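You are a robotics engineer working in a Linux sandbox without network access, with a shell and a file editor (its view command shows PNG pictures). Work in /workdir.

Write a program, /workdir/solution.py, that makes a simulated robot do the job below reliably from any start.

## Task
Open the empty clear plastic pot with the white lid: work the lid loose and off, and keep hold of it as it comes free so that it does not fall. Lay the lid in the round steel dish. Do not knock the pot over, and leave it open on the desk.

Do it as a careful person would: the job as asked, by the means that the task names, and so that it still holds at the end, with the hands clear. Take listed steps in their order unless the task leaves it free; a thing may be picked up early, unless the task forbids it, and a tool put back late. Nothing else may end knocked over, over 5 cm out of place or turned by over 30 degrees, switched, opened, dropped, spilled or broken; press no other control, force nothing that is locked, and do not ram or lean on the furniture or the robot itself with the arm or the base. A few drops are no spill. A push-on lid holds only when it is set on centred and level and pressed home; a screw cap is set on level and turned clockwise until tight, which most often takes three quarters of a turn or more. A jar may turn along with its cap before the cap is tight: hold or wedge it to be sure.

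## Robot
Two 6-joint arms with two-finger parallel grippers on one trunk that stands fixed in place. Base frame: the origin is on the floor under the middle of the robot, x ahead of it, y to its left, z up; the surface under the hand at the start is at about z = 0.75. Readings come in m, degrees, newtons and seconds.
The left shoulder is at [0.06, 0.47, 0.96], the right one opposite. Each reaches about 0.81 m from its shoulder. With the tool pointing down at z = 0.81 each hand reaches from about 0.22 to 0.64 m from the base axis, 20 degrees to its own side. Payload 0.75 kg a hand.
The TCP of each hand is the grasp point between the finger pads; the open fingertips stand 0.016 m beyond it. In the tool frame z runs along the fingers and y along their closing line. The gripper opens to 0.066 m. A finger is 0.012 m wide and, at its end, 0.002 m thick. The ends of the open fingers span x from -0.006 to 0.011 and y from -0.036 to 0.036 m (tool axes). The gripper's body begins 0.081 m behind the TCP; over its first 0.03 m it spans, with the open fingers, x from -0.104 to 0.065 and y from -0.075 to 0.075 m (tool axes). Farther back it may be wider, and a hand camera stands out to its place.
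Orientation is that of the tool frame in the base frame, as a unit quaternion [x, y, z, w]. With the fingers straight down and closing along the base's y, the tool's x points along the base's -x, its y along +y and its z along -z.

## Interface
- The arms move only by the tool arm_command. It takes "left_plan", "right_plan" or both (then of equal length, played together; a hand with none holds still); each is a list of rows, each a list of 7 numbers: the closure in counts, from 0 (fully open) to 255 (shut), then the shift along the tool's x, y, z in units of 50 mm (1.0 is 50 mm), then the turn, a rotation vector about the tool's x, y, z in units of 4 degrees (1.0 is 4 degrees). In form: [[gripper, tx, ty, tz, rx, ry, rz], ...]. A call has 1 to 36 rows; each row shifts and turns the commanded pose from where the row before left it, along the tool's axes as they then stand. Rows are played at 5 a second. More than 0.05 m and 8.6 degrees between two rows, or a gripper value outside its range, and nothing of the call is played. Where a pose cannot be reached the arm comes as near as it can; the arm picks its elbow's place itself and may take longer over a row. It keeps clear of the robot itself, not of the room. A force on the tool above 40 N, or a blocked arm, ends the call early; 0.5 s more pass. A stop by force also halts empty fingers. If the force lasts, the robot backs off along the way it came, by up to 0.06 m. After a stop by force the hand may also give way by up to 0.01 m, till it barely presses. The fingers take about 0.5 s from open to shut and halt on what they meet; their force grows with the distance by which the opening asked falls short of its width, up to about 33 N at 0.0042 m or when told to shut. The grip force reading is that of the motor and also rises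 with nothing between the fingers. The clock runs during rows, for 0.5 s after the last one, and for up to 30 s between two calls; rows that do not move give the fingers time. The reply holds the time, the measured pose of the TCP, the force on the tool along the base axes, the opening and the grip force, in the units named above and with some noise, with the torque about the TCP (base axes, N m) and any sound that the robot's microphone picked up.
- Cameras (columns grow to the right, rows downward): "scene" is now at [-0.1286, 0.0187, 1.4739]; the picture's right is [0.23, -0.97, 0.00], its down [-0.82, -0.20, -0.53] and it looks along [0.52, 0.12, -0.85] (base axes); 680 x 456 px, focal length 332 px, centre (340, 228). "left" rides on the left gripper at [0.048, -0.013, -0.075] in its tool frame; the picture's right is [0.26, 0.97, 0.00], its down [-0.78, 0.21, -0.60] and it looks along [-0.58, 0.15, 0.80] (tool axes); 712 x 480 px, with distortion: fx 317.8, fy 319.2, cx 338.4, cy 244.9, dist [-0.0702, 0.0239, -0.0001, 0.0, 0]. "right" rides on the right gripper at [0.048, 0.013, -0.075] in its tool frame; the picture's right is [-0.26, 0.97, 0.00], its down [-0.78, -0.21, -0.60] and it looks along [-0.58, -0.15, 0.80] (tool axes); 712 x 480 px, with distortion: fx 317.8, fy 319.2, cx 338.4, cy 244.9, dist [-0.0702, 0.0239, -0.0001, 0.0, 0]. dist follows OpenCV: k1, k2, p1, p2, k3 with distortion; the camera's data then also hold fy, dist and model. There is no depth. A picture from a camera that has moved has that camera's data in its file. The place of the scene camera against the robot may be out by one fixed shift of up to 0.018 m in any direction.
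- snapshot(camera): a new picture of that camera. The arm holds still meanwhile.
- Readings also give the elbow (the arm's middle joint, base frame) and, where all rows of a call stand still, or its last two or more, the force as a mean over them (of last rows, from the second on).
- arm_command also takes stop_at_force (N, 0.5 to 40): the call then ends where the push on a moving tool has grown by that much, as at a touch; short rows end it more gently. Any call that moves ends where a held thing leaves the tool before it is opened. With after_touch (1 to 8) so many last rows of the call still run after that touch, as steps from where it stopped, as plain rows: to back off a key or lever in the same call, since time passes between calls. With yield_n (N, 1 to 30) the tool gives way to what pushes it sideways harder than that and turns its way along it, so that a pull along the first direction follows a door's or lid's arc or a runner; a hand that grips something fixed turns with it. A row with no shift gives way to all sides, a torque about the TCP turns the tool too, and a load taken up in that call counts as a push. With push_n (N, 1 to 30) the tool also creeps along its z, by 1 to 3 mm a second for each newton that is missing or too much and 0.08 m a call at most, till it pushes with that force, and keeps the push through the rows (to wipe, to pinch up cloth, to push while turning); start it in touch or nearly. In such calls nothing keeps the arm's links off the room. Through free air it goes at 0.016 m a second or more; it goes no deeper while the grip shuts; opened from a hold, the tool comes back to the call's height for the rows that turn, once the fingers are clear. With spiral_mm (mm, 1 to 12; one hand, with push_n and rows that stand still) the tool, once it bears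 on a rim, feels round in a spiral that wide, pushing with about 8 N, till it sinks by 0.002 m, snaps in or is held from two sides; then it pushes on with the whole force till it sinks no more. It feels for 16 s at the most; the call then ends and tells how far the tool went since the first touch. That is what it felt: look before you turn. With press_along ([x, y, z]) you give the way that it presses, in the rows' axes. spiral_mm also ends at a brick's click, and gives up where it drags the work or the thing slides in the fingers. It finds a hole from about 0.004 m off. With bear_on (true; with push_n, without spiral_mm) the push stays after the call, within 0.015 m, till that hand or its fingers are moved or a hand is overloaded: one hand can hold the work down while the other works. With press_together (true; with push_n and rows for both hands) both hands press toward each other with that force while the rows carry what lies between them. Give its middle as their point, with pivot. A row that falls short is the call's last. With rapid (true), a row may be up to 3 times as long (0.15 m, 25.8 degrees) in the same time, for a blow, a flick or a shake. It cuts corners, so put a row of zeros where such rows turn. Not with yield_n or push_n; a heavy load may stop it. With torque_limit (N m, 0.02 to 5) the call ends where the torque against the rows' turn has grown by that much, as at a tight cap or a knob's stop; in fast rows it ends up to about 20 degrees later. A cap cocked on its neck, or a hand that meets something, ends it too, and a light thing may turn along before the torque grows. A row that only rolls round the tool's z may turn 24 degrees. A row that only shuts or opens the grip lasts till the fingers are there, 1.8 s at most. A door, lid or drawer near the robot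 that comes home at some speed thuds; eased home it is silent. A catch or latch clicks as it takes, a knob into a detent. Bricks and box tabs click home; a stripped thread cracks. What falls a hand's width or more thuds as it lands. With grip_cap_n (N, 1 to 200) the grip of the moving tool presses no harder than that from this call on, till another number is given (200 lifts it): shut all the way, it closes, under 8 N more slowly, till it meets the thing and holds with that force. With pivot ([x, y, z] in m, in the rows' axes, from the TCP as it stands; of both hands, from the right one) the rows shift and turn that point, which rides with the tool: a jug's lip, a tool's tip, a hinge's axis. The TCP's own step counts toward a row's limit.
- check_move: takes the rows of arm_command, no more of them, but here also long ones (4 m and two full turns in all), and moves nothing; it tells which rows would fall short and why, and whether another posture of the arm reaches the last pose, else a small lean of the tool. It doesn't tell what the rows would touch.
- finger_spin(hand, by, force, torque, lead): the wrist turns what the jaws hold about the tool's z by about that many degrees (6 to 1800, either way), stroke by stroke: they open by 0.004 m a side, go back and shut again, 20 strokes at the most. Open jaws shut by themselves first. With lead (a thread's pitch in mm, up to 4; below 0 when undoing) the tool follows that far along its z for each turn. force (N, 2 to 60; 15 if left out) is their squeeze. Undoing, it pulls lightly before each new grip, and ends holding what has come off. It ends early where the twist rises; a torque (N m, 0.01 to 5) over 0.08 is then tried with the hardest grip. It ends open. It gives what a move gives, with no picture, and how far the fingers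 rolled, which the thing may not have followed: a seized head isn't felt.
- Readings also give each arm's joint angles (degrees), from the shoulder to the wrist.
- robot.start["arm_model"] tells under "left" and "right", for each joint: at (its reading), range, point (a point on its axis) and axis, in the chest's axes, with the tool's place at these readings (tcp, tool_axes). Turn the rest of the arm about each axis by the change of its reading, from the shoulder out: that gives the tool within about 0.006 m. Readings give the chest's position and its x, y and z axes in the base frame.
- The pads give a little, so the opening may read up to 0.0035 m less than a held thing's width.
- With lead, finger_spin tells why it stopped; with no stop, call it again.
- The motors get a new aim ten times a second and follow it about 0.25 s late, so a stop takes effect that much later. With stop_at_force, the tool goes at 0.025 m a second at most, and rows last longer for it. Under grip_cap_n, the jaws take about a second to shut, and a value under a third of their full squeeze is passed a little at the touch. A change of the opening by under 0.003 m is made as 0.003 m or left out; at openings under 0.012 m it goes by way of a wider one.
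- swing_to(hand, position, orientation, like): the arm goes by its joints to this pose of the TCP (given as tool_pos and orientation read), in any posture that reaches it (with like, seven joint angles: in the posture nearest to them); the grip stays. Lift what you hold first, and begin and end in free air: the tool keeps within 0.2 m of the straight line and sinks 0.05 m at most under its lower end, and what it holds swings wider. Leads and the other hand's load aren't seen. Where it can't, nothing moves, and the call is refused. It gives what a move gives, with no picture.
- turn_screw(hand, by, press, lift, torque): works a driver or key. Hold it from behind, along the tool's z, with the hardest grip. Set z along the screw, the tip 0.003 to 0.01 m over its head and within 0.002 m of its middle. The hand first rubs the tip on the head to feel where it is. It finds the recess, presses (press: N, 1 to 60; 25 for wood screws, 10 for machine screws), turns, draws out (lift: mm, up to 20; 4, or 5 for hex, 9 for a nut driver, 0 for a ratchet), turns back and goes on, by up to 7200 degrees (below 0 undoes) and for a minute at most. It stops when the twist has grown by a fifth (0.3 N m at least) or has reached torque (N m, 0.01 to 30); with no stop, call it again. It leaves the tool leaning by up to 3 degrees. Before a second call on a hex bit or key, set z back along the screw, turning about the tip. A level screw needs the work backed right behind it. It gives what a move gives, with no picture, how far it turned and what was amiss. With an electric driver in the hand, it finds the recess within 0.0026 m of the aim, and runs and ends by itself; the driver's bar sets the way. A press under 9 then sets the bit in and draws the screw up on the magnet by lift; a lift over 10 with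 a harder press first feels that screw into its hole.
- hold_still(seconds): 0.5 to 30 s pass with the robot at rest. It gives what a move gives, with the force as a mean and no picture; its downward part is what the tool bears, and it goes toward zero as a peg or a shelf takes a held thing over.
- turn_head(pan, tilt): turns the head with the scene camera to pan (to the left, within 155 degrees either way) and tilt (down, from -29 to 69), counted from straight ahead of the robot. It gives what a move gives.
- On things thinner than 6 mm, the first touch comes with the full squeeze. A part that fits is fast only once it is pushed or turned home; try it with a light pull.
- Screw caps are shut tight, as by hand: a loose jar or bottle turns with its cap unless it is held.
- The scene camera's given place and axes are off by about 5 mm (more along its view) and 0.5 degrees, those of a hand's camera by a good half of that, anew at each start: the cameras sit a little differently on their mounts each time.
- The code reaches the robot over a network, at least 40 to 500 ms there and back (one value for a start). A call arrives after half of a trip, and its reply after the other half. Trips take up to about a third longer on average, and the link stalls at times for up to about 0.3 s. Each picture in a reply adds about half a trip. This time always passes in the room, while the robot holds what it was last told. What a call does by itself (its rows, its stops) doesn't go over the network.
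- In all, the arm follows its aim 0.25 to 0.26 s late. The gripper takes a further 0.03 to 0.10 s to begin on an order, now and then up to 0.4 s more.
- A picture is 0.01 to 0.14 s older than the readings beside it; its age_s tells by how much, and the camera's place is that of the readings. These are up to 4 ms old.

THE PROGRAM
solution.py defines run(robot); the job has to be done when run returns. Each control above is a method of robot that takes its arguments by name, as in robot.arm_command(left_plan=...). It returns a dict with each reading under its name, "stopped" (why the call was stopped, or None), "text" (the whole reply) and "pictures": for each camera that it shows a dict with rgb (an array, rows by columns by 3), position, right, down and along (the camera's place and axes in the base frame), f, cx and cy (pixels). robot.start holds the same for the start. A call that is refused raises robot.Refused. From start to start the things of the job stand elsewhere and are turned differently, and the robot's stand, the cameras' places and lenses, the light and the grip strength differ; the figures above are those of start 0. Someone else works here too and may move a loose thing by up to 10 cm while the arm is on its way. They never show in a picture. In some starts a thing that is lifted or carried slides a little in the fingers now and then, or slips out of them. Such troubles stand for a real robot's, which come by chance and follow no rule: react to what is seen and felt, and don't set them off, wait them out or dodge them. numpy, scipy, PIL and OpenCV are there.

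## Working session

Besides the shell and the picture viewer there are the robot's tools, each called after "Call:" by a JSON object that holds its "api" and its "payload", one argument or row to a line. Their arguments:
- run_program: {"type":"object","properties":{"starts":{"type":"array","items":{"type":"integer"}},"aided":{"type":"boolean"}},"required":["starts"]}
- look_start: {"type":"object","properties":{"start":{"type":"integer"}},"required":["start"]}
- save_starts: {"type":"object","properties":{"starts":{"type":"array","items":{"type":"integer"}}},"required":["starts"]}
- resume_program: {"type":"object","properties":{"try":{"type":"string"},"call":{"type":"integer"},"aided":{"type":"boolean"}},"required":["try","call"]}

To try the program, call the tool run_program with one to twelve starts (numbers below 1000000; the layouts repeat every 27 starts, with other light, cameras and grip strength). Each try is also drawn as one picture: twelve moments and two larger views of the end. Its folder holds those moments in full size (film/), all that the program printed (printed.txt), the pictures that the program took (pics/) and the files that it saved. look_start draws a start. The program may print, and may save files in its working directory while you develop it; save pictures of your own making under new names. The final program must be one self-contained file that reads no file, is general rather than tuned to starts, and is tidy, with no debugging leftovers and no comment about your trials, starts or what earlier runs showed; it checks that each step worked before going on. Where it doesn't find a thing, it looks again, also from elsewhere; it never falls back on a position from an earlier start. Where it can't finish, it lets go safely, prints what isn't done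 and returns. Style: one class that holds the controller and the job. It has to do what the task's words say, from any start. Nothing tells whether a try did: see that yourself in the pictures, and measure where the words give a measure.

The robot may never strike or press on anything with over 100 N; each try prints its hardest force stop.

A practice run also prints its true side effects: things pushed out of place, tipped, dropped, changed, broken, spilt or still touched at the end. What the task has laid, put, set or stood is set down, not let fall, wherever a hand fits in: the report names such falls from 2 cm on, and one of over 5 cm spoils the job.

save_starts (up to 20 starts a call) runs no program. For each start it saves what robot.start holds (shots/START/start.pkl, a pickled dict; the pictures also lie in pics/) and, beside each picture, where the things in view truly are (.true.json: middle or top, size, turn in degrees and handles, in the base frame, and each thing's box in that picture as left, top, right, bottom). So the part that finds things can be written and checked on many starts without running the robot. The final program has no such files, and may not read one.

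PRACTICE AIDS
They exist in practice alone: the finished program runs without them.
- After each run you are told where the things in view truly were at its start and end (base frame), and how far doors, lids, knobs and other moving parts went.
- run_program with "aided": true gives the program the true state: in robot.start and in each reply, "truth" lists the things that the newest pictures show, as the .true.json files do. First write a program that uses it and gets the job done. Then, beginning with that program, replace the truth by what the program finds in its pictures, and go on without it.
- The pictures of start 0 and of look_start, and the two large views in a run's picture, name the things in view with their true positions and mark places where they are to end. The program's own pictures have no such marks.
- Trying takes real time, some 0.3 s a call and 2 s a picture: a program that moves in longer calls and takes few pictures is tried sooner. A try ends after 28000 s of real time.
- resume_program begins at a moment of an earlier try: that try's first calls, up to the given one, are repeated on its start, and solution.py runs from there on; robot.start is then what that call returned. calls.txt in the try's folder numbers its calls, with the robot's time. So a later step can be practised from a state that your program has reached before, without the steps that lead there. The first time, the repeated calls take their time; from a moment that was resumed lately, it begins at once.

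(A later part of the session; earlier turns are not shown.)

```bash
cd /workdir && wc dev/main.py && sed -n 1,470p dev/main.py
```

```text
  913  5109 42633 dev/main.py
"""Take the white push-on lid off the clear pot and lay it in the steel dish.

The left hand holds the pot from the side and, if need be, brings it within reach of
the right hand. That hand comes from the opposite side, works the lid off and lays it
in the dish. The pot then goes back to its place. The scene camera tells roughly where
things are; each hand closes in by its own camera.
"""
import cv2
import numpy as np
from scipy.ndimage import gaussian_filter1d, map_coordinates
from scipy.optimize import least_squares
from scipy.spatial.transform import Rotation

# The things (m).
DESK_Z = 0.75
POT_RADIUS, POT_HEIGHT = 0.028, 0.082
LID_RADIUS, LID_HEIGHT = 0.0305, 0.009
DISH_RADIUS, DISH_RIM_Z = 0.074, DESK_Z + 0.042
LID_ON_POT_Z, LID_IN_DISH_Z, LID_ON_DESK_Z = DESK_Z + 0.0805, DESK_Z + 0.018, DESK_Z + 0.0045

# The arms (m, degrees). Joints: waist, shoulder, elbow, forearm roll, wrist, tool roll.
UP = np.array([0.0, 0.0, 1.0])
SIDE = {"left": -1.0, "right": 1.0}
SHOULDER = {"left": np.array([0.06, 0.47, 0.96]), "right": np.array([0.06, -0.47, 0.96])}
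UPPER_ARM, ELBOW_OFFSET, FOREARM, HAND = 0.3, 0.0596, 0.3, 0.1995
WRIST_TO_TOOL = np.array([[0.0, 0.0, 1.0], [0.0, 1.0, 0.0], [-1.0, 0.0, 0.0]])
# Reading less command of the first three joints while their angles fall, and rise.
USUAL_LAG = np.array([[0.2, 2.0, 0.6], [-0.2, -0.3, -0.4]])
LAG_SPREAD = np.array([0.6, 2.0, 1.5])
# Outline of the open finger on the +y side, as its camera sees it (tool frame).
FINGER = np.array([[-0.0186, 0.0376, -0.030], [-0.0019, 0.0328, 0.0159],
                   [0.0082, 0.0332, 0.0168], [0.0130, 0.0465, -0.010]])
# Outer points of an open hand (tool frame).
HAND_HULL = np.array([[x, y * side, z] for side in (1, -1) for x, y, z in (
    (0.008, 0.037, 0.016), (0.014, 0.050, -0.010), (0.020, 0.065, -0.040),
    (-0.020, 0.060, -0.040), (0.030, 0.075, -0.080), (-0.030, 0.075, -0.080),
    (0.065, 0.025, -0.078), (0.035, 0.015, -0.075), (-0.104, 0.030, -0.081))])

# The grips.
OPEN, SHUT = 0, 255
SQUEEZE = 20.0
HELD_OPENING = {"pot": (0.049, 0.058), "lid": (0.056, 0.064)}
POT_PITCH, LID_PITCH = 25.0, 58.0
POT_GRIP_DEPTH = 0.037
LID_AT_PADS, LID_AT_TIPS = np.array([0.003, 0.0, 0.008]), np.array([0.004, 0.0, 0.017])
LOW_CARRY, HIGH_CARRY = 0.014, 0.06
PARK = {"left": ((0.42, 0.34, 0.98), -60.0, POT_PITCH),
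        "right": ((0.36, -0.30, 1.03), 50.0, LID_PITCH)}

# Looking and trying.
HEAD_POSES = ((0.0, 50.0), (20.0, 58.0), (-20.0, 58.0), (0.0, 40.0))
LEAST_SCORE = {"lid": 0.48, "dish": 0.38, "pot": 0.62}
FAIR_LID_FIT, GOOD_LID_FIT, FAIR_POT_FIT = 0.5, 0.6, 0.71
# Kinds of the lid's edges in a picture: side to background, top to side, top to background.
SIDE_EDGE, INNER_EDGE, TOP_EDGE = range(3)
# One attempt for each of these angles, by which the left hand varies its view of the lid.
VEERS = (0.0, 15.0, -15.0, 0.0, 25.0, -25.0)


# ---------------------------------------------------------------- geometry

def norm(v):
    return np.linalg.norm(v, axis=-1)


def unit(v):
    return v / np.maximum(norm(v), 1e-12)[..., None]


def grid(*axes):
    return np.stack(np.meshgrid(*axes, indexing="ij"), -1).reshape(-1, len(axes))


def steps(half_width, step):
    count = round(half_width / step)
    return np.arange(-count, count + 1) * step


def around(place, half_width, step):
    return place + grid(steps(half_width, step), steps(half_width, step), [0.0])


def over_desk(z):
    return grid(np.arange(0.2, 0.72, 0.004), np.arange(-0.4, 0.46, 0.004), [z])


def euler(order, angles):
    return Rotation.from_euler(order, angles, degrees=True).as_matrix()


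def turn(rotation_vector):
    return Rotation.from_rotvec(rotation_vector).as_matrix()


def heading(yaw):
    return np.array([np.cos(np.radians(yaw)), np.sin(np.radians(yaw)), 0.0])


def bearing(v):
    return np.degrees(np.arctan2(v[1], v[0]))


def tool_axes(yaw, pitch, up=UP):
    """Tool axes that point along yaw and pitch down, with the closing line square to up."""
    return turn(np.cross(UP, up)) @ euler("ZY", [yaw, pitch]) @ WRIST_TO_TOOL


def forward(hand, q):
    side = SIDE[hand]
    upper = euler("ZY", [side * q[0], q[1]])
    fore = euler("ZY", [side * q[0], q[1] + q[2] - 90])
    axes = fore @ euler("XYX", [side * q[3], q[4], side * q[5]]) @ WRIST_TO_TOOL
    wrist = SHOULDER[hand] + upper @ [ELBOW_OFFSET, 0, UPPER_ARM] + fore[:, 0] * FOREARM
    return wrist + axes[:, 2] * HAND, axes


def inverse(hand, position, axes, bend):
    """Joint angles for a pose, with the wrist bent to the side that bend's sign tells."""
    side, upper = SIDE[hand], np.hypot(UPPER_ARM, ELBOW_OFFSET)
    wrist = position - axes[:, 2] * HAND - SHOULDER[hand]
    span = min(norm(wrist), upper + FOREARM - 1e-4)
    rise = np.degrees(np.arcsin(unit(wrist)[2]))
    above = np.degrees(np.arccos((upper**2 + span**2 - FOREARM**2) / (2 * upper * span)))
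    below = np.degrees(np.arccos((FOREARM**2 + span**2 - upper**2) / (2 * FOREARM * span)))
    shoulder = 90 - rise - above - np.degrees(np.arctan2(ELBOW_OFFSET, UPPER_ARM))
    rest = euler("ZY", [bearing(wrist), below - rise]).T @ axes @ WRIST_TO_TOOL.T
    roll, pitch, spin = Rotation.from_matrix(rest).as_euler("XYX", degrees=True)
    if bend < 0:
        roll, pitch, spin = roll % 360 - 180, -pitch, spin % 360 - 180
    return np.array([side * bearing(wrist), shoulder, below - rise + 90 - shoulder,
                     side * roll, pitch, side * spin])


def stretch(hand, position, axes):
    """How far the wrist is from the shoulder at a pose."""
    return norm(position - axes[:, 2] * HAND - SHOULDER[hand])


def pot_hand_room(pot, yaw, dish):
    """Least gap between the dish and the pot with the left hand round it."""
    ahead, aside = heading(yaw), heading(yaw + 90)
    parts = ((0, 0, 0.03), (0.01, 0.035, 0.01), (0.01, -0.035, 0.01), (-0.045, 0.055, 0.02),
             (-0.045, -0.055, 0.02), (-0.09, 0.055, 0.02), (-0.09, -0.055, 0.02))
    gaps = [norm((pot + a * ahead + b * aside - dish)[..., :2]) - r for a, b, r in parts]
    return np.min(gaps, axis=0) - DISH_RADIUS


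def reach_cost(pot, yaw):
    span = stretch("left", pot - POT_GRIP_DEPTH * UP, tool_axes(yaw, POT_PITCH))
    return 100 * (np.maximum(span - 0.56, 0) + np.maximum(0.25 - span, 0))


def room_cost(pot, yaw, dish):
    return 30 * np.maximum(0.03 - pot_hand_room(pot, yaw, dish), 0)


def plan_pick(pot, dish, wish):
    """The yaw nearest to wish at which the left hand gets round the pot with ease."""
    return min(wish + steps(40, 5), key=lambda yaw: (
        reach_cost(pot, yaw) + room_cost(pot, yaw, dish)
        + room_cost(pot - 0.06 * heading(yaw), yaw, dish) + 0.001 * abs(yaw - wish)))


def plan_opening(lid, dish):
    """The left hand's yaw at the pot; where to open it; both yaws and the right pitch there."""
    pick = plan_pick(lid, dish, bearing(lid - SHOULDER["left"]) - 30)
    spots = lid + grid(np.arange(0, -0.31, -0.01), steps(0.4, 0.01), [0.0])
    spots = spots[spots[:, 0] >= min(lid[0], dish[0], 0.41)]
    way = norm(spots - lid)
    options = []
    for left in np.arange(-105.0, -54.0, 5.0):
        shared = way + 0.05 * (way > 0) + reach_cost(spots, left) + 0.001 * abs(left + 85)
        shared += np.max([room_cost(lid + (spots - lid) * t, pick + (left - pick) * t, dish)
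                          for t in np.linspace(0.2, 1, 5)], axis=0)
        for pitch in (LID_PITCH, LID_PITCH - 8, LID_PITCH - 16):
            span = stretch("right", spots, tool_axes(left + 170, pitch))
            cost = shared + 100 * np.maximum(span - 0.56, 0) + 0.015 * (LID_PITCH - pitch)
            best = cost.argmin()
            options.append((cost[best], spots[best], left, pitch))
    _, spot, left, pitch = min(options, key=lambda option: option[0])
    return (pick if norm(spot - lid) > 0 else left), spot, left, left + 170, pitch


def strain(position, axes):
    """How near the right arm is to its full stretch or a straight wrist; 0 when at ease."""
    bend = inverse("right", position, axes, 1)[4]
    return 1000 * max(stretch("right", position, axes) - 0.555, 0) + max(25 - bend, 0)


def crowd(position, axes, things):
    """By how many mm a hand at this pose lacks room from round things (top middle, radius)."""
    hull = position + HAND_HULL @ axes.T
    room = min(np.maximum(norm((hull - top)[:, :2]) - radius, hull[:, 2] - top[2]).min()
               for top, radius in things)
    return 1000 * max(0.012 - room, 0)


def plan_laying(position, axes, up, pot):
    """These axes of the right hand, turned and if need be leant back to reach into the dish."""
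    def posed(option):
        swivel, lean = np.radians(option)
        return turn(swivel * up) @ turn(-lean * axes[:, 1]) @ axes

    def cost(option):
        pose = position, posed(option)
        return strain(*pose) + crowd(*pose, [(pot, POT_RADIUS)]) + np.abs(option) @ [0.05, 1]

    return posed(min(grid(steps(90, 5), np.arange(0, 21, 4)), key=cost))


def plan_fetch(lid, dish, things):
    """The right hand's yaw and pitch for picking the lid off the desk."""
    easy, to_dish = (bearing(place - SHOULDER["right"]) for place in (lid, dish))

    def cost(option):
        yaw, pitch = option
        axes = tool_axes(yaw, pitch)
        grip = lid - axes @ LID_AT_TIPS
        return (strain(grip, axes) + 2 * crowd(grip, axes, things)
                + crowd(grip - 0.02 * heading(yaw), axes, things)
                + min(strain(dish, tool_axes(to_dish + more, pitch)) for more in (0, 40))
                + 0.02 * abs(yaw - easy) + 0.05 * abs(pitch - 70))

    return min(grid(easy + steps(90, 10), np.arange(44, 81, 6)), key=cost)


# ---------------------------------------------------------------- pictures

def moved_camera(camera, shift, rotation):
    turned = {key: rotation @ camera[key] for key in ("right", "down", "along")}
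    return {**camera, **turned, "position": rotation @ camera["position"] + shift}


def project(camera, points):
    rel = points - camera["position"]
    depth = np.maximum(rel @ camera["along"], 1e-3)
    x, y = rel @ camera["right"] / depth, rel @ camera["down"] / depth
    k1, k2, p1, p2, k3 = camera.get("dist", np.zeros(5))
    r2 = x * x + y * y
    radial = 1 + r2 * (k1 + r2 * (k2 + r2 * k3))
    u = x * radial + 2 * p1 * x * y + p2 * (r2 + 2 * x * x)
    v = y * radial + p1 * (r2 + 2 * y * y) + 2 * p2 * x * y
    return np.stack([camera["cx"] + camera["f"] * u,
                     camera["cy"] + camera.get("fy", camera["f"]) * v], -1)


def sample(image, pixels):
    return map_coordinates(image, [pixels[..., 1], pixels[..., 0]], order=1, mode="nearest")


def in_view(image, pixels):
    return np.all((pixels > 3) & (pixels < np.array(image.shape[1::-1]) - 4), axis=-1)


def brightness(rgb, blur):
    return cv2.GaussianBlur(rgb.astype(np.float32), (0, 0), blur).mean(2)


def whiteness(rgb, blur):
    smooth = cv2.GaussianBlur(rgb.astype(np.float32), (0, 0), blur)
    return np.maximum(smooth.min(2) - 0.5 * np.ptp(smooth, axis=2), 0)


def normals(tangents):
    return unit(tangents)[..., ::-1] * [-1, 1]


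def circle(radius, count):
    angles = np.arange(count) * 2 * np.pi / count
    return radius * np.column_stack([np.cos(angles), np.sin(angles), np.zeros(count)])


def mount_error(mount, pictures):
    """The shift of a hand camera that lays the fingers' outline on their edges."""
    points, runs = [], []
    for corners in (FINGER, FINGER * [1, -1, 1]):
        for a, b, count in zip(corners, corners[1:], (20, 8, 16)):
            points.extend(a + (b - a) * np.linspace(0.12, 0.88, count)[:, None])
            runs.extend([b - a] * count)
    points, runs = np.array(points), np.array(runs)
    across = normals(project(mount, points + 0.01 * runs) - project(mount, points))
    images = [np.sqrt(brightness(rgb, 1.0) + 5) for rgb in pictures]
    best = np.zeros(3)
    for width, step, gap in ((0.008, 0.001, 2.5), (0.001, 0.0002, 1.3)):
        shifts = best + grid(*[steps(width, step)] * 3)
        pixels = project(mount, points - shifts[:, None])
        edges = [sample(im, pixels + gap * across) - sample(im, pixels - gap * across)
                 for im in images]
        best = shifts[np.tanh(np.abs(edges) / 1.5).mean((0, 2)).argmax()]
    return best


def lid_edges(camera, centre, up, count):
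    """Pixels on the lid's edges, the way out of its face at each, and each one's kind of edge."""
    eye = camera["position"] - centre
    near = eye - (eye @ up) * up
    limit = np.arccos(min(LID_RADIUS / max(norm(near), 1e-6), 0.99))
    near = unit(near)
    aside = np.cross(up, near)
    arc, side = (2 * np.arange(count) + 1) / count - 1, (np.arange(6) - 2.5) / 6
    front, back = limit * arc, np.pi + (np.pi - limit) * arc
    edges = [(front, -0.5, 1, 0, SIDE_EDGE), (limit, side, 0, 1, SIDE_EDGE),
             (-limit, side, 0, -1, SIDE_EDGE)]
    if eye @ up > LID_HEIGHT / 2:
        edges += [(front, 0.5, 1, 0, INNER_EDGE), (back, 0.5, 1, 0, TOP_EDGE)]
    else:
        edges += [(front, 0.5, -1, 0, SIDE_EDGE), (back, -0.5, -1, 0, SIDE_EDGE)]
    angle, level, onward, upward, kind = np.hstack(
        [np.broadcast_arrays(*edge) for edge in edges])[..., None]
    rim = LID_RADIUS * (np.cos(angle) * near + np.sin(angle) * aside)
    run = onward * (np.cos(angle) * aside - np.sin(angle) * near) + upward * up
    points = centre + rim + level * LID_HEIGHT * up
    pixels = project(camera, points)
    return pixels, normals(project(camera, points + 1e-4 * run) - pixels), kind[:, 0]


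def search_lid(camera, guess, up, doubt):
    """The likeliest places of the lid within about doubt of guess: its side lit, and in shade."""
    image = np.log(whiteness(camera["rgb"], 1.5) + 25)
    sight = guess - camera["position"]
    plane = np.array([camera["right"], camera["down"]])
    shifts = grid(*[steps(min(doubt / norm(sight) * camera["f"], 120), 3.0)] * 2)
    scales = np.exp(steps(min(doubt / norm(sight), 0.3), 0.04))
    centres, lit, shaded = camera["position"] + np.outer(scales, sight), [], []
    for centre in centres:
        pixels, outward, kind = lid_edges(camera, centre, up, 24)
        pixels = pixels + shifts[:, None]
        contrast = sample(image, pixels - 4 * outward) - sample(image, pixels + 4 * outward)
        contrast = np.clip(contrast, -0.5, 0.7) * in_view(image, pixels)
        lit.append(contrast[:, kind != INNER_EDGE].sum(1))
        shaded.append(np.where(kind == SIDE_EDGE, np.abs(contrast) / 2, contrast).sum(1))
    for scores in (lit, shaded):
        scale, shift = divmod(np.argmax(scores), len(shifts))
        centre = centres[scale]
        aim = project(camera, centre) + shifts[shift]
        size = (centre - camera["position"]) @ camera["along"] / camera["f"]
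        for _ in range(3):
            centre = centre + (aim - project(camera, centre)) @ plane * size
        yield centre


def fit_lid(camera, centre, up):
    """The lid's middle and axis from its edges, and how well these fit (0 to 1)."""
    image = whiteness(camera["rgb"], 0.8)
    aside = unit(np.cross(up, camera["along"]))
    leans = np.array([aside, np.cross(up, aside)])

    def pose(x):
        return centre + x[:3] * 1e-3, unit(up + np.radians(x[3:]) @ leans)

    def misses(x):
        return ((lid_edges(camera, *pose(x), 48)[0] - edges) * outward).sum(1)

    x = np.zeros(5)
    for reach in (9, 6, 4, 3):
        pixels, outward, kind = lid_edges(camera, *pose(x), 48)
        offsets = steps(reach + 2, 0.25)
        profile = sample(image, pixels[:, None] + outward[:, None] * offsets[:, None])
        fall = -4 * gaussian_filter1d(profile, 3, order=1, axis=1)[:, 8:-8]
        fall = np.where(kind[:, None] == SIDE_EDGE, np.maximum(fall, -fall / 2), fall)
        edges = pixels + outward * offsets[8 + fall.argmax(1)][:, None]
        weight = np.clip(fall.max(1) / (3 + 0.04 * profile.mean(1)), 0, 1) * in_view(image, pixels)
        x = least_squares(lambda x: np.append(weight * misses(x), 0.2 * x[3:]), x,
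                          loss="cauchy", f_scale=reach / 4, max_nfev=30).x
    return (*pose(x), np.mean(weight * np.exp(-misses(x) ** 2 / 2)))


def locate_lid(camera, guess, up, doubt):
    fits = [fit_lid(camera, centre, up) for centre in search_lid(camera, guess, up, doubt)]
    return max(fits, key=lambda fit: fit[2])


def locate_pot(camera, guess, up, doubt):
    """The pot's mouth near guess, from its two sides in a level view, and how well they fit."""
    image = np.log(brightness(camera["rgb"], 1.0) + 15)
    aside = unit(np.cross(up, camera["along"]))
    mouths = guess + grid(steps(doubt, 0.001), steps(doubt, 0.0003)) @ [np.cross(aside, up), aside]
    eye = camera["position"] - mouths
    near = eye - np.outer(eye @ up, up)
    cosine = POT_RADIUS / norm(near)[:, None]
    front, flank = unit(near) * cosine, np.cross(up, unit(near)) * np.sqrt(1 - cosine**2)
    heights, scores = POT_GRIP_DEPTH - np.linspace(0.008, 0.075, 24), []
    walls = mouths - POT_GRIP_DEPTH * up + POT_RADIUS * np.array([front + flank, front - flank])
    for lean in np.radians(steps(1.5, 0.5)):
        pixels = project(camera, walls[:, :, None] + np.outer(heights, up + lean * aside))
        across = 1.5 * normals(np.gradient(pixels, axis=2))
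        contrast = sample(image, pixels + across) - sample(image, pixels - across)
        scores.append(np.tanh(np.abs(contrast) / 0.25).mean((0, 2)))
    score = np.max(scores, axis=0)
    return mouths[score.argmax()], score.max()


def spot_lid(camera, places):
    """Near these places, the one most like a plain white disc of the lid's size; its score."""
    image = np.log(whiteness(camera["rgb"], 0.7) + 20)

    def scores(centres):
        outer, *face = (sample(image, project(camera, centres[:, None] + circle(radius, 20)))
                        for radius in LID_RADIUS * np.array([1.23, 0.8, 0.5, 0.17]))
        contrast = np.clip(face[0] - outer, -0.5, 0.7)
        face = np.hstack(face)
        blotches = np.abs(face - np.median(face, axis=1, keepdims=True))
        return contrast.mean(1) - blotches.mean(1)

    near = around(places[scores(places).argmax()], 0.008, 0.001)
    score = scores(near)
    return near[score > score.max() - 0.03].mean(0), score.max()


def spot_dish(camera, places):
    """Near these places, the one most like the middle of the dish's bright rim; its score."""
    image = np.log(brightness(camera["rgb"], 0.6) + 15)

    def scores(centres, radius, gap):
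        desk, rim, wall, *floor = (
            sample(image, project(camera, centres[:, None] + circle(r, 48)))
            for r in (radius + gap, radius, radius - gap, 0.7 * radius, 0.4 * radius))
        return np.tanh([(rim - desk) / 0.3, (rim - np.maximum(desk, wall)) / 0.3,
                        (np.mean(floor, 0) - desk) / 0.4]).mean((0, 2))

    best = places[np.argsort(-scores(places, DISH_RADIUS, 0.008))[:30]]
    near = np.vstack([around(place, 0.003, 0.001) for place in best])
    score = np.max([scores(near, DISH_RADIUS + r, 0.006) for r in steps(0.003, 0.001)], 0)
    return near[score.argmax()], score.max()


def spot_pot(camera, places):
    """Of these places, the one most like the mouth of the upright clear pot; its score."""
    image = np.log(brightness(camera["rgb"], 0.8) + 5)
    toward = bearing(camera["position"] - places.mean(0))
    arc, side = np.linspace(-75, 75, 8), np.linspace(0, 1, 7)
    angles = toward + np.concatenate([arc, [90] * 7, arc + 180, [-90] * 7])
    depths = POT_HEIGHT * np.concatenate([[1] * 8, side, [0] * 8, side])
    axis, outward = places[:, None] - np.outer(depths, UP), np.array([*map(heading, angles)])
    through, beside = (sample(image, project(camera, axis + outward * radius))
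                       for radius in (POT_RADIUS - 0.007, POT_RADIUS + 0.005))
    score = np.tanh((beside - through) / 0.15).mean(1)
    return places[score.argmax()], score.max()


SPOT = {"lid": spot_lid, "dish": spot_dish, "pot": spot_pot}


# ---------------------------------------------------------------- the robot at work

class PotOpener:
    """Drives both arms and does the job. A step that fails raises RuntimeError."""

    def __init__(self, robot):
        self.robot, self.state = robot, robot.start
        self.aim = {hand: self.pose(hand) for hand in SIDE}
        self.closure = dict.fromkeys(SIDE, OPEN)
        self.lag = {hand: USUAL_LAG.copy() for hand in SIDE}
        self.mount, self.mount_shift, self.finger_views = {}, {}, {}
        for hand, (position, axes) in self.aim.items():
            camera = robot.start["pictures"][hand]
            self.mount[hand] = moved_camera(camera, -axes.T @ position, axes.T)
            self.finger_views[hand] = [camera["rgb"]]
        self.head = None
        self.pot = self.dish = None  # the middles of their rims, as the scene camera has them
        self.pot_place = None  # likewise, where the pot stood when it was first taken
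        self.pot_home = None  # the left hand's pose there
        self.pot_yaw = None  # that hand's yaw where it last had the pot
        self.lid_home = None  # the right hand's pose where it last took the lid
        self.offset = dict.fromkeys(SIDE, np.zeros(3))  # a hand's position less its load's
        self.up = dict.fromkeys(SIDE, UP)  # the vertical, as an arm's readings have it
        self.popped = self.lid_is_off = self.lid_is_laid = self.pot_is_away = False

    # ---- moving
```

```bash
cd /workdir && sed -n 470,1000p dev/main.py
```

```text
    def pose(self, hand):
        return (np.array(self.state[hand + "_tool_pos"]),
                Rotation.from_quat(self.state[hand + "_orientation"]).as_matrix())

    def joints(self, hand, position, axes):
        return inverse(hand, position, axes, self.state[hand + "_joint angles"][5])

    def holds(self, hand):
        return self.closure[hand] == SHUT and self.state[hand + "_opening"] > 0.03

    def command(self, hand, poses, **options):
        """Lead the commanded pose through these poses, a row or more for each."""
        rows = []
        for position, axes in poses:
            start, start_axes = self.aim[hand]
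            twist = Rotation.from_matrix(start_axes.T @ axes).as_rotvec()
            count = int(max(norm(position - start) / 0.045, np.degrees(norm(twist)) / 8)) + 1
            for i in range(count):
                shift = (start_axes @ turn(twist * i / count)).T @ (position - start)
                row = np.append(shift / 0.05, np.degrees(twist) / 4) / count
                rows.append([self.closure[hand], *row.tolist()])
            self.aim[hand] = position, axes
        for first in range(0, len(rows), 36):
            plan = {hand + "_plan": rows[first:first + 36]}
            self.state = self.robot.arm_command(**plan, **options)
            self.popped |= "pop" in self.state["text"]
            if self.state["stopped"]:
                self.aim = {either: self.pose(either) for either in SIDE}
                raise RuntimeError(f"the {hand} arm was stopped ({self.state['stopped']})")

    def move(self, hand, position, axes, step=0.015, free=True):
        """Go straight to a pose and tell the miss.

        Each big joint is commanded ahead by the lag that friction gives it in the way it
        is turning. Moves through free air bring these lags up to date.
        """
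        start, start_axes = self.pose(hand)
        twist = Rotation.from_matrix(axes @ start_axes.T).as_rotvec()
        count = int(max(norm(position - start) / step, np.degrees(norm(twist)) / 4)) + 2
        before = self.joints(hand, start, start_axes)
        lag = before - self.joints(hand, *self.aim[hand])
        before, way, poses = before[:3], np.zeros(3), []
        falling, rising = self.lag[hand]
        for part in (1 - np.cos(np.pi * np.arange(1, count + 1) / count)) / 2:
            q = self.joints(hand, start + (position - start) * part,
                            turn(twist * part) @ start_axes)
            turning = np.abs(q[:3] - before) > 0.08
            way = np.where(turning, np.sign(q[:3] - before), way)
            before = np.where(turning, q[:3], before)
            lag[:3] = np.select([way < 0, way > 0], [falling, rising], lag[:3])
            poses.append(forward(hand, q - lag))
        self.command(hand, poses + poses[-1:])
        if "out of reach" in self.state["text"]:
            self.aim[hand] = forward(hand, self.joints(hand, *self.pose(hand)) - lag)
        elif free:
            found = (self.joints(hand, *self.pose(hand)) - self.joints(hand, *poses[-1]))[:3]
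            learnt = [np.where(way < 0, found, np.maximum(falling, found)),
                      np.where(way > 0, found, np.minimum(rising, found))]
            self.lag[hand] = np.clip(learnt, USUAL_LAG - LAG_SPREAD, USUAL_LAG + LAG_SPREAD)
        return self.pose(hand)[0] - position

    def settle(self, hand, position, axes, step=0.015, within=0.0025):
        """Go to a pose through free air and correct till the hand is there."""
        for _ in range(4):
            miss = norm(self.move(hand, position, axes, step))
            if miss < within:
                return
        if miss > within + 0.006:
            raise RuntimeError(f"the {hand} hand does not get to its place")

    def lower(self, hand, position, axes):
        """Go down to a pose, and on from there, till something bears the hand up."""
        for depth in np.arange(0.0, max(position[2] - DESK_Z, 0.03) + 0.015, 0.004):
            height = self.pose(hand)[0][2]
            miss = self.move(hand, position - depth * UP, axes, 0.004, free=False)
            if miss[2] > 0.0045 and height - self.pose(hand)[0][2] < 0.0015:
                return
        raise RuntimeError(f"the {hand} hand finds nothing to set its load on")

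    def relax(self, hand):
        """Stop pressing, without moving."""
        q = self.joints(hand, *self.pose(hand))
        lag = q - self.joints(hand, *self.aim[hand])
        lag[:3] = self.lag[hand].mean(0)
        self.command(hand, [forward(hand, q - lag)] * 2)

    def grip(self, hand, closure):
        self.closure[hand] = closure
        self.command(hand, [self.aim[hand]] * 3, grip_cap_n=SQUEEZE)

    def seize(self, hand, thing):
        self.grip(hand, SHUT)
        least, most = HELD_OPENING[thing]
        if not least < self.state[hand + "_opening"] < most:
            self.grip(hand, OPEN)
            raise RuntimeError(f"the {hand} hand has missed the {thing}")

    def release(self, hand):
        if self.closure[hand] == SHUT:
            self.relax(hand)
            self.grip(hand, OPEN)

    def park(self, hand):
        """Take the hand up and out of the scene camera's view of the work."""
        position, yaw, pitch = PARK[hand]
        position, axes = np.array(position), tool_axes(yaw, pitch)
        here, here_axes = self.pose(hand)
        if here[2] < 0.92:
            self.move(hand, np.append(here[:2], 0.94), here_axes, 0.015)
        if self.state[hand + "_joint angles"][5] * SIDE[hand] > 0:
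            if norm(position - here) > 0.03:
                self.move(hand, position, axes, 0.025, free=False)
            return
        like = np.insert(inverse(hand, position, axes, SIDE[hand]), 2, 0.0)
        swing = dict(hand=hand, position=position.tolist(), like=like.tolist(),
                     orientation=Rotation.from_matrix(axes).as_quat().tolist())
        try:
            self.state = self.robot.swing_to(**swing)
        except self.robot.Refused:
            self.move(hand, position + 0.05 * UP, here_axes, 0.025, free=False)
            self.state = self.robot.swing_to(**swing)
        self.aim[hand] = position, axes

    # ---- seeing

    def look(self, name):
        """A new picture; a hand camera's place is put right by the fingers that it sees."""
        camera = self.robot.snapshot(camera=name)["pictures"][name]
        if name not in SIDE:
            return camera
        views = self.finger_views[name]
        if self.closure[name] == OPEN and len(views) < 4:
            views.append(camera["rgb"])
            self.mount_shift[name] = mount_error(self.mount[name], views)
        return moved_camera(camera, self.pose(name)[1] @ self.mount_shift[name], np.eye(3))

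    def overviews(self):
        """Pictures of the desk, from one point of view after another."""
        for head in HEAD_POSES:
            if head != self.head:
                self.state, self.head = self.robot.turn_head(pan=head[0], tilt=head[1]), head
            yield self.look("scene")
        yield self.look("right")

    def find(self, thing, places):
        """Roughly where among these places a thing is."""
        for camera in self.overviews():
            place, score = SPOT[thing](camera, places)
            if score > LEAST_SCORE[thing]:
                return place
        raise RuntimeError(f"the {thing} is not to be seen as it should be")

    def find_open_pot(self):
        places = around(self.pot, 0.12, 0.002)
        free = norm((places - self.dish)[:, :2]) > DISH_RADIUS + POT_RADIUS - 0.005
        self.pot = self.find("pot", places[free & (norm(places - self.pot) < 0.12)])

    def shows(self, thing, places):
        return SPOT[thing](next(self.overviews()), places)[1] > LEAST_SCORE[thing]

    def track_lid(self, hand, guess, up, doubt):
        """The lid's middle and axis as this hand's readings have them."""
        fits = [locate_lid(self.look(hand), guess, up, doubt)]
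        if fits[0][2] < GOOD_LID_FIT:
            fits.append(locate_lid(self.look(hand), guess, up, 2 * doubt))
        lid, up, score = max(fits, key=lambda fit: fit[2])
        if score < FAIR_LID_FIT:
            raise RuntimeError(f"the {hand} hand does not see the lid where it was")
        return lid, up

    def track_pot(self, guess, up, is_open):
        """The pot's mouth as the left hand's readings have it, seen from beside the pot."""
        camera = self.look("left")
        mouth, score = locate_pot(camera, guess, up, 0.02 if is_open else 0.01)
        if is_open:
            if score < FAIR_POT_FIT:
                raise RuntimeError("the left hand does not see the pot where it was")
            return mouth
        lid, _, lid_score = locate_lid(camera, guess, up, 0.008)
        seen = [mouth] * int(score > FAIR_POT_FIT) + [lid] * int(lid_score > FAIR_LID_FIT)
        # This view tells the direction best; the distance is better known from above.
        aside = self.pose("left")[1][:, 1]
        return guess + aside * ((np.mean(seen or [guess], axis=0) - guess) @ aside)

    # ---- the pot

    def take_pot(self, veer=0.0, is_open=False):
        """Grip the pot from the side with the left hand, which first looks from veer aside."""
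        def stand(back, height, pitch=POT_PITCH, swivel=0.0):
            ahead = tool_axes(yaw + swivel, 0, up)[:, 2]
            return mouth - back * ahead + height * up, tool_axes(yaw + swivel, pitch, up)

        def check_place():
            seen = self.find("pot" if is_open else "lid", around(self.pot, width, 0.003))
            if norm(seen - self.pot) > 0.008:
                raise RuntimeError("the pot has moved")

        self.dish = self.find("dish", over_desk(DISH_RIM_Z))
        if not is_open:
            self.pot = self.find("lid", over_desk(LID_ON_POT_Z))
        mouth, up, width = self.pot, self.up["left"], 0.03 if is_open else 0.12
        yaw = plan_opening(mouth, self.dish)[0]
        if self.pot_is_away:
            yaw = plan_pick(mouth, self.dish, self.pot_yaw)
        self.move("left", *stand(0.115, 0.085, POT_PITCH + 12, veer), 0.02)
        check_place()
        if is_open:
            mouth = self.pot + self.offset["left"] + POT_GRIP_DEPTH * up
        else:
            mouth, up = self.track_lid("left", mouth, up, 0.06)
            self.settle("left", *stand(0.07, 0.05, swivel=veer), within=0.006)
            mouth, up = self.track_lid("left", mouth, up, 0.012)
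        for back in (0.06, 0.032):
            self.settle("left", *stand(back, -POT_GRIP_DEPTH), within=0.003)
            check_place()
            mouth = self.track_pot(mouth, up, is_open)
        self.settle("left", *stand(0, -POT_GRIP_DEPTH), step=0.005, within=0.003)
        self.seize("left", "pot")
        self.offset["left"], self.up["left"] = self.pose("left")[0] - self.pot, up
        if self.pot_home is None:
            self.pot_place, self.pot_home = self.pot, self.pose("left")

    def carry_pot(self, position, axes):
        """Take the pot along, as low as the dish allows, and stand it down at this hand pose."""
        here, here_axes = self.pose("left")
        way = self.pot + np.outer(np.linspace(0.2, 1, 9), position - here)
        room = pot_hand_room(way, bearing(axes[:, 2] + here_axes[:, 2]), self.dish).min()
        lift = (LOW_CARRY if room > 0.005 else HIGH_CARRY) * UP
        self.pot_is_away = True
        try:
            self.settle("left", here + lift, here_axes, 0.005, within=0.005)
            self.settle("left", position + lift, axes, 0.01, within=0.005)
            self.lower("left", position, axes)
        finally:
            self.pot = self.pot + (self.pose("left")[0] - here) * [1, 1, 0]
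            self.pot_yaw = bearing(self.pose("left")[1][:, 2])
        if not self.holds("left"):
            raise RuntimeError("the pot has slipped")

    def bring_pot(self):
        """Stand the pot where both hands reach it; tell the right hand's yaw and pitch."""
        self.pot = self.find("lid", around(self.pot, 0.06, 0.003))
        self.dish = self.find("dish", over_desk(DISH_RIM_Z))
        _, spot, left_yaw, right_yaw, pitch = plan_opening(self.pot, self.dish)
        position, axes = self.pose("left")
        swivel = left_yaw - bearing(axes[:, 2])
        if norm(spot - self.pot) > 0.015 or abs(swivel) > 7:
            self.carry_pot(position + spot - self.pot, euler("Z", swivel) @ axes)
            self.pot = self.find("lid", around(self.pot, 0.06, 0.003))
        return right_yaw, pitch

    def put_pot_back(self):
        """Stand the pot where it was found, if the left hand has it, and take the hand away."""
        if self.holds("left") and self.pot_is_away:
            position, axes = self.pot_home
            shifts = around(np.zeros(3), 0.024, 0.004)
            room = pot_hand_room(self.pot_place + shifts, bearing(axes[:, 2]), self.dish)
            shift = shifts[np.argmin(norm(shifts) + 10 * np.maximum(0.012 - room, 0))]
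            self.carry_pot(position + shift, axes)
            self.release("left")
            self.pot_is_away = False
        self.withdraw_left()

    def fetch_pot(self):
        """Bring the open pot back from where it has slipped out of the left hand."""
        self.find_open_pot()
        self.pot_is_away = norm(self.pot - self.pot_place) > 0.035
        if self.pot_is_away:
            self.take_pot(is_open=True)
            self.put_pot_back()

    def withdraw_left(self):
        """Take the left hand away, and leave the pot standing where it is."""
        if self.holds("left"):
            self.lower("left", *self.pose("left"))
        self.release("left")
        position, axes = self.pose("left")
        if position[2] < LID_ON_POT_Z + 0.03:
            back = -heading(bearing(axes[:, 2]))
            self.move("left", position + 0.06 * back + 0.02 * UP, axes, 0.006)
        self.park("left")

    # ---- the lid

    def take_lid(self, place, yaw, pitch, on_desk=False):
        """Grip the lid that the scene camera has at place by its edge with the right hand."""
        def stand(back, height):
            axes, ahead = tool_axes(yaw, pitch, up), tool_axes(yaw, 0, up)[:, 2]
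            return lid - axes @ seat - back * ahead + height * up, axes

        lid, up, seat = place, UP, LID_AT_TIPS if on_desk else LID_AT_PADS
        position, axes = stand(0.06, 0.085)
        if on_desk:
            self.move("right", position + POT_HEIGHT * UP, axes, 0.02)
        self.move("right", position, axes, 0.02)
        lid, up = self.track_lid("right", lid, up, 0.05)
        self.settle("right", *stand(0.035, 0.035), within=0.005)
        lid, up = self.track_lid("right", lid, up, 0.01)
        self.settle("right", *stand(0.025, 0), step=0.008, within=0.003)
        other_hand = self.pose("left")[0]
        for _ in range(4):
            lid, up = self.track_lid("right", lid, up, 0.006)
            in_touch = norm(self.pose("left")[0] - other_hand) > 0.003
            if in_touch or norm(stand(0, 0)[0] - self.pose("right")[0]) < 0.003:
                break
            self.move("right", *stand(0, 0), 0.004)
        if norm(stand(0, 0)[0] - self.pose("right")[0]) > 0.006:
            raise RuntimeError("the right hand does not get round the lid")
        if on_desk:
            self.lower("right", *stand(0, 0))
            self.relax("right")
        self.seize("right", "lid")
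        self.lid_home = self.pose("right")
        self.offset["right"], self.up["right"] = self.lid_home[0] - place, up

    def work_lid_off(self):
        """Twist the lid to and fro and draw it up, bit by bit, till it is free."""
        def gap():
            return (self.pose("right")[0] - self.pose("left")[0]) @ up

        (position, axes), up = self.lid_home, self.up["right"]
        gap_when_on, was_loose = gap(), self.lid_is_off
        self.popped = self.lid_is_off = False
        for stroke in range(1, 15):
            twist = turn(np.radians(3) * (-1) ** stroke * up)
            self.move("right", position + 0.006 * stroke * up, twist @ axes, 0.003, free=False)
            if not (self.holds("left") and self.holds("right")):
                raise RuntimeError("a hand has lost its hold while the lid was pulled")
            if gap() - gap_when_on > (0.014 if self.popped or was_loose else 0.05):
                self.lid_is_off = True
                return
        raise RuntimeError("the lid does not come off")

    def carry_lid(self, place, axes):
        """Hold the lid at a place that the scene camera has."""
        self.settle("right", place + self.offset["right"], axes, 0.012, within=0.004)
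        if not self.holds("right"):
            raise RuntimeError("the lid has slipped")

    def lay_lid(self):
        """Take the lid over the dish, see that the dish is still there, and lay it in."""
        dish, offset = self.dish, self.offset["right"]
        clear = LID_ON_POT_Z + 0.024
        for _ in range(3):
            here, here_axes = self.pose("right")
            self.carry_lid(np.append((here - offset)[:2], clear), here_axes)
            axes = plan_laying(dish + offset, self.lid_home[1], self.up["right"], self.pot)
            back = -heading(bearing(axes[:, 2]))
            middle = dish + 0.004 * back
            self.carry_lid(np.append(middle[:2], clear), axes)
            self.carry_lid(middle + 0.025 * UP, axes)
            if norm(spot_dish(self.look("scene"), around(dish, 0.12, 0.004))[0] - dish) < 0.01:
                self.lower("right", middle + offset - 0.008 * UP, axes)
                self.release("right")
                self.withdraw_right()
                return
            self.carry_lid(np.append((middle + 0.07 * back)[:2], clear + 0.02), axes)
            self.dish = dish = self.find("dish", over_desk(DISH_RIM_Z))
        raise RuntimeError("the dish is not under the lid")

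    def fetch_lid(self):
        """Pick the lid up from the desk."""
        lid = self.find("lid", over_desk(LID_ON_DESK_Z))
        things = [(self.pot, POT_RADIUS), (self.dish, DISH_RADIUS)]
        self.take_lid(lid, *plan_fetch(lid, self.dish, things), on_desk=True)

    def put_lid_back(self):
        """Set the lid down where it was taken, if the right hand has it, and take that away."""
        if self.holds("right"):
            position, axes = self.lid_home
            here, here_axes = self.pose("right")
            if norm((here - position)[:2]) > 0.01:
                clear = LID_ON_POT_Z + 0.024 + self.offset["right"][2]
                self.move("right", np.append(here[:2], clear), here_axes)
                self.move("right", np.append(position[:2], clear), axes)
            self.lower("right", position + 0.008 * UP, axes)
            self.release("right")
        self.withdraw_right()

    def withdraw_right(self):
        """Take the right hand away, and leave the lid lying on what is under it."""
        if self.holds("right"):
            self.lower("right", *self.pose("right"))
        self.release("right")
        self.park("right")

    # ---- the job

    def check_lid(self):
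        """See whether the lid lies in the dish."""
        self.dish = self.find("dish", over_desk(DISH_RIM_Z))
        lid = self.find("lid", over_desk(LID_IN_DISH_Z))
        self.lid_is_laid = norm((lid - self.dish)[:2]) < 0.042
        return self.lid_is_laid

    def attempt(self, veer):
        """Do what is left of the job, from wherever things stand."""
        self.lid_is_off |= self.popped
        if self.lid_is_off and self.holds("right"):
            self.lay_lid()
        else:
            self.put_lid_back()
            self.put_pot_back()
            if not self.lid_is_off or self.shows("lid", around(self.pot, 0.012, 0.002)):
                self.take_pot(veer)
                yaw, pitch = self.bring_pot()
                self.take_lid(self.pot, yaw, pitch)
                self.work_lid_off()
                self.lay_lid()
        self.put_pot_back()
        if not self.check_lid():
            self.fetch_lid()
            self.lay_lid()
            if not self.check_lid():
                raise RuntimeError("the lid is not in the dish")
        if self.pot_is_away:
            self.fetch_pot()

    def succeeds(self, step, *arguments):
        try:
            step(*arguments)
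        except (RuntimeError, self.robot.Refused) as trouble:
            print(f"Setback: {trouble}.")
            return False
        return True

    def run(self):
        if not any(self.succeeds(self.attempt, veer) for veer in VEERS):
            for step in (self.put_lid_back, self.withdraw_right,
                         self.put_pot_back, self.withdraw_left):
                self.succeeds(step)
            parts = {"the lid is not off": self.lid_is_off,
                     "the lid is not seen in the dish": self.lid_is_laid,
                     "the pot is not back in its place": not self.pot_is_away}
            print("Not done:", ", ".join(part for part, done in parts.items() if not done) + ".")
        elif not self.succeeds(self.find_open_pot):
            print("Not sure: the lid is in the dish, but the pot is not seen upright.")
        else:
            print("Done: the lid lies in the dish and the pot stands open.")


def run(robot):
    PotOpener(robot).run()
```

```bash
cd /workdir && sh dev/b.sh && python3 -c "
import random
random.seed(991)
base=list(range(27)); random.shuffle(base)
out=[]
for l in base*2:
    out.append(random.randrange(100,37000)*27+l)
for i in range(0,54,12): print(out[i:i+12])
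" && cat dev/b.sh && cat dev/st.py | head -40
```

```text
[718635, 418150, 595806, 423454, 803321, 259983, 155775, 744905, 992608, 637156, 867073, 67197]
[842415, 151108, 625473, 443049, 309998, 471115, 449386, 159218, 854330, 763163, 430551, 354191]
[282656, 32252, 667579, 223509, 958123, 513915, 63868, 230651, 625806, 546195, 848450, 652300]
[450802, 710338, 636222, 984354, 385387, 308898, 941226, 811712, 735364, 656557, 109214, 220613]
[423773, 404145, 216653, 290378, 342590, 511816]
cd /workdir; cat dev/main.py dev/debug.py > solution.py; python3 -m py_compile solution.py; python3 -m pyflakes dev/main.py 2>/dev/null; true
import sys,glob,re
for r in sorted(sum([glob.glob('/workdir/runs/%s*/log.txt'%a) for a in sys.argv[1:]],[])):
    t=open(r).read()
    f=lambda p:[float(x) for x in re.findall(p,t)]
    n=lambda v:' '.join('%d'%round(x*100) for x in v)
    g=re.search(r'GRIP right 255',t); it=re.findall(r'in tool \[([^]]*)\]',t[:g.start()])[-1].split() if g else ''
    print(r.split('/')[3],'| sh',n(f(r'share ([\d.]+)')),'| lid',n([min(f(r'spot_lid.*\] ([-\d.]+)') or [0])]),'dish',n(f(r'spot_dish.*\] ([-\d.]+)')),'pot',n(f(r'spot_pot.*\] ([-\d.]+)')),'| op',*re.findall(r'GRIP \w+ 255 \[.*?\] 0.0(\d+)',t),'seat',*it,'| tilt',max(f(r'pot\[.*?\] t(\d+)') or [-1]),'snd',*re.findall(r"SOUND \[(.*)\]",t))
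```

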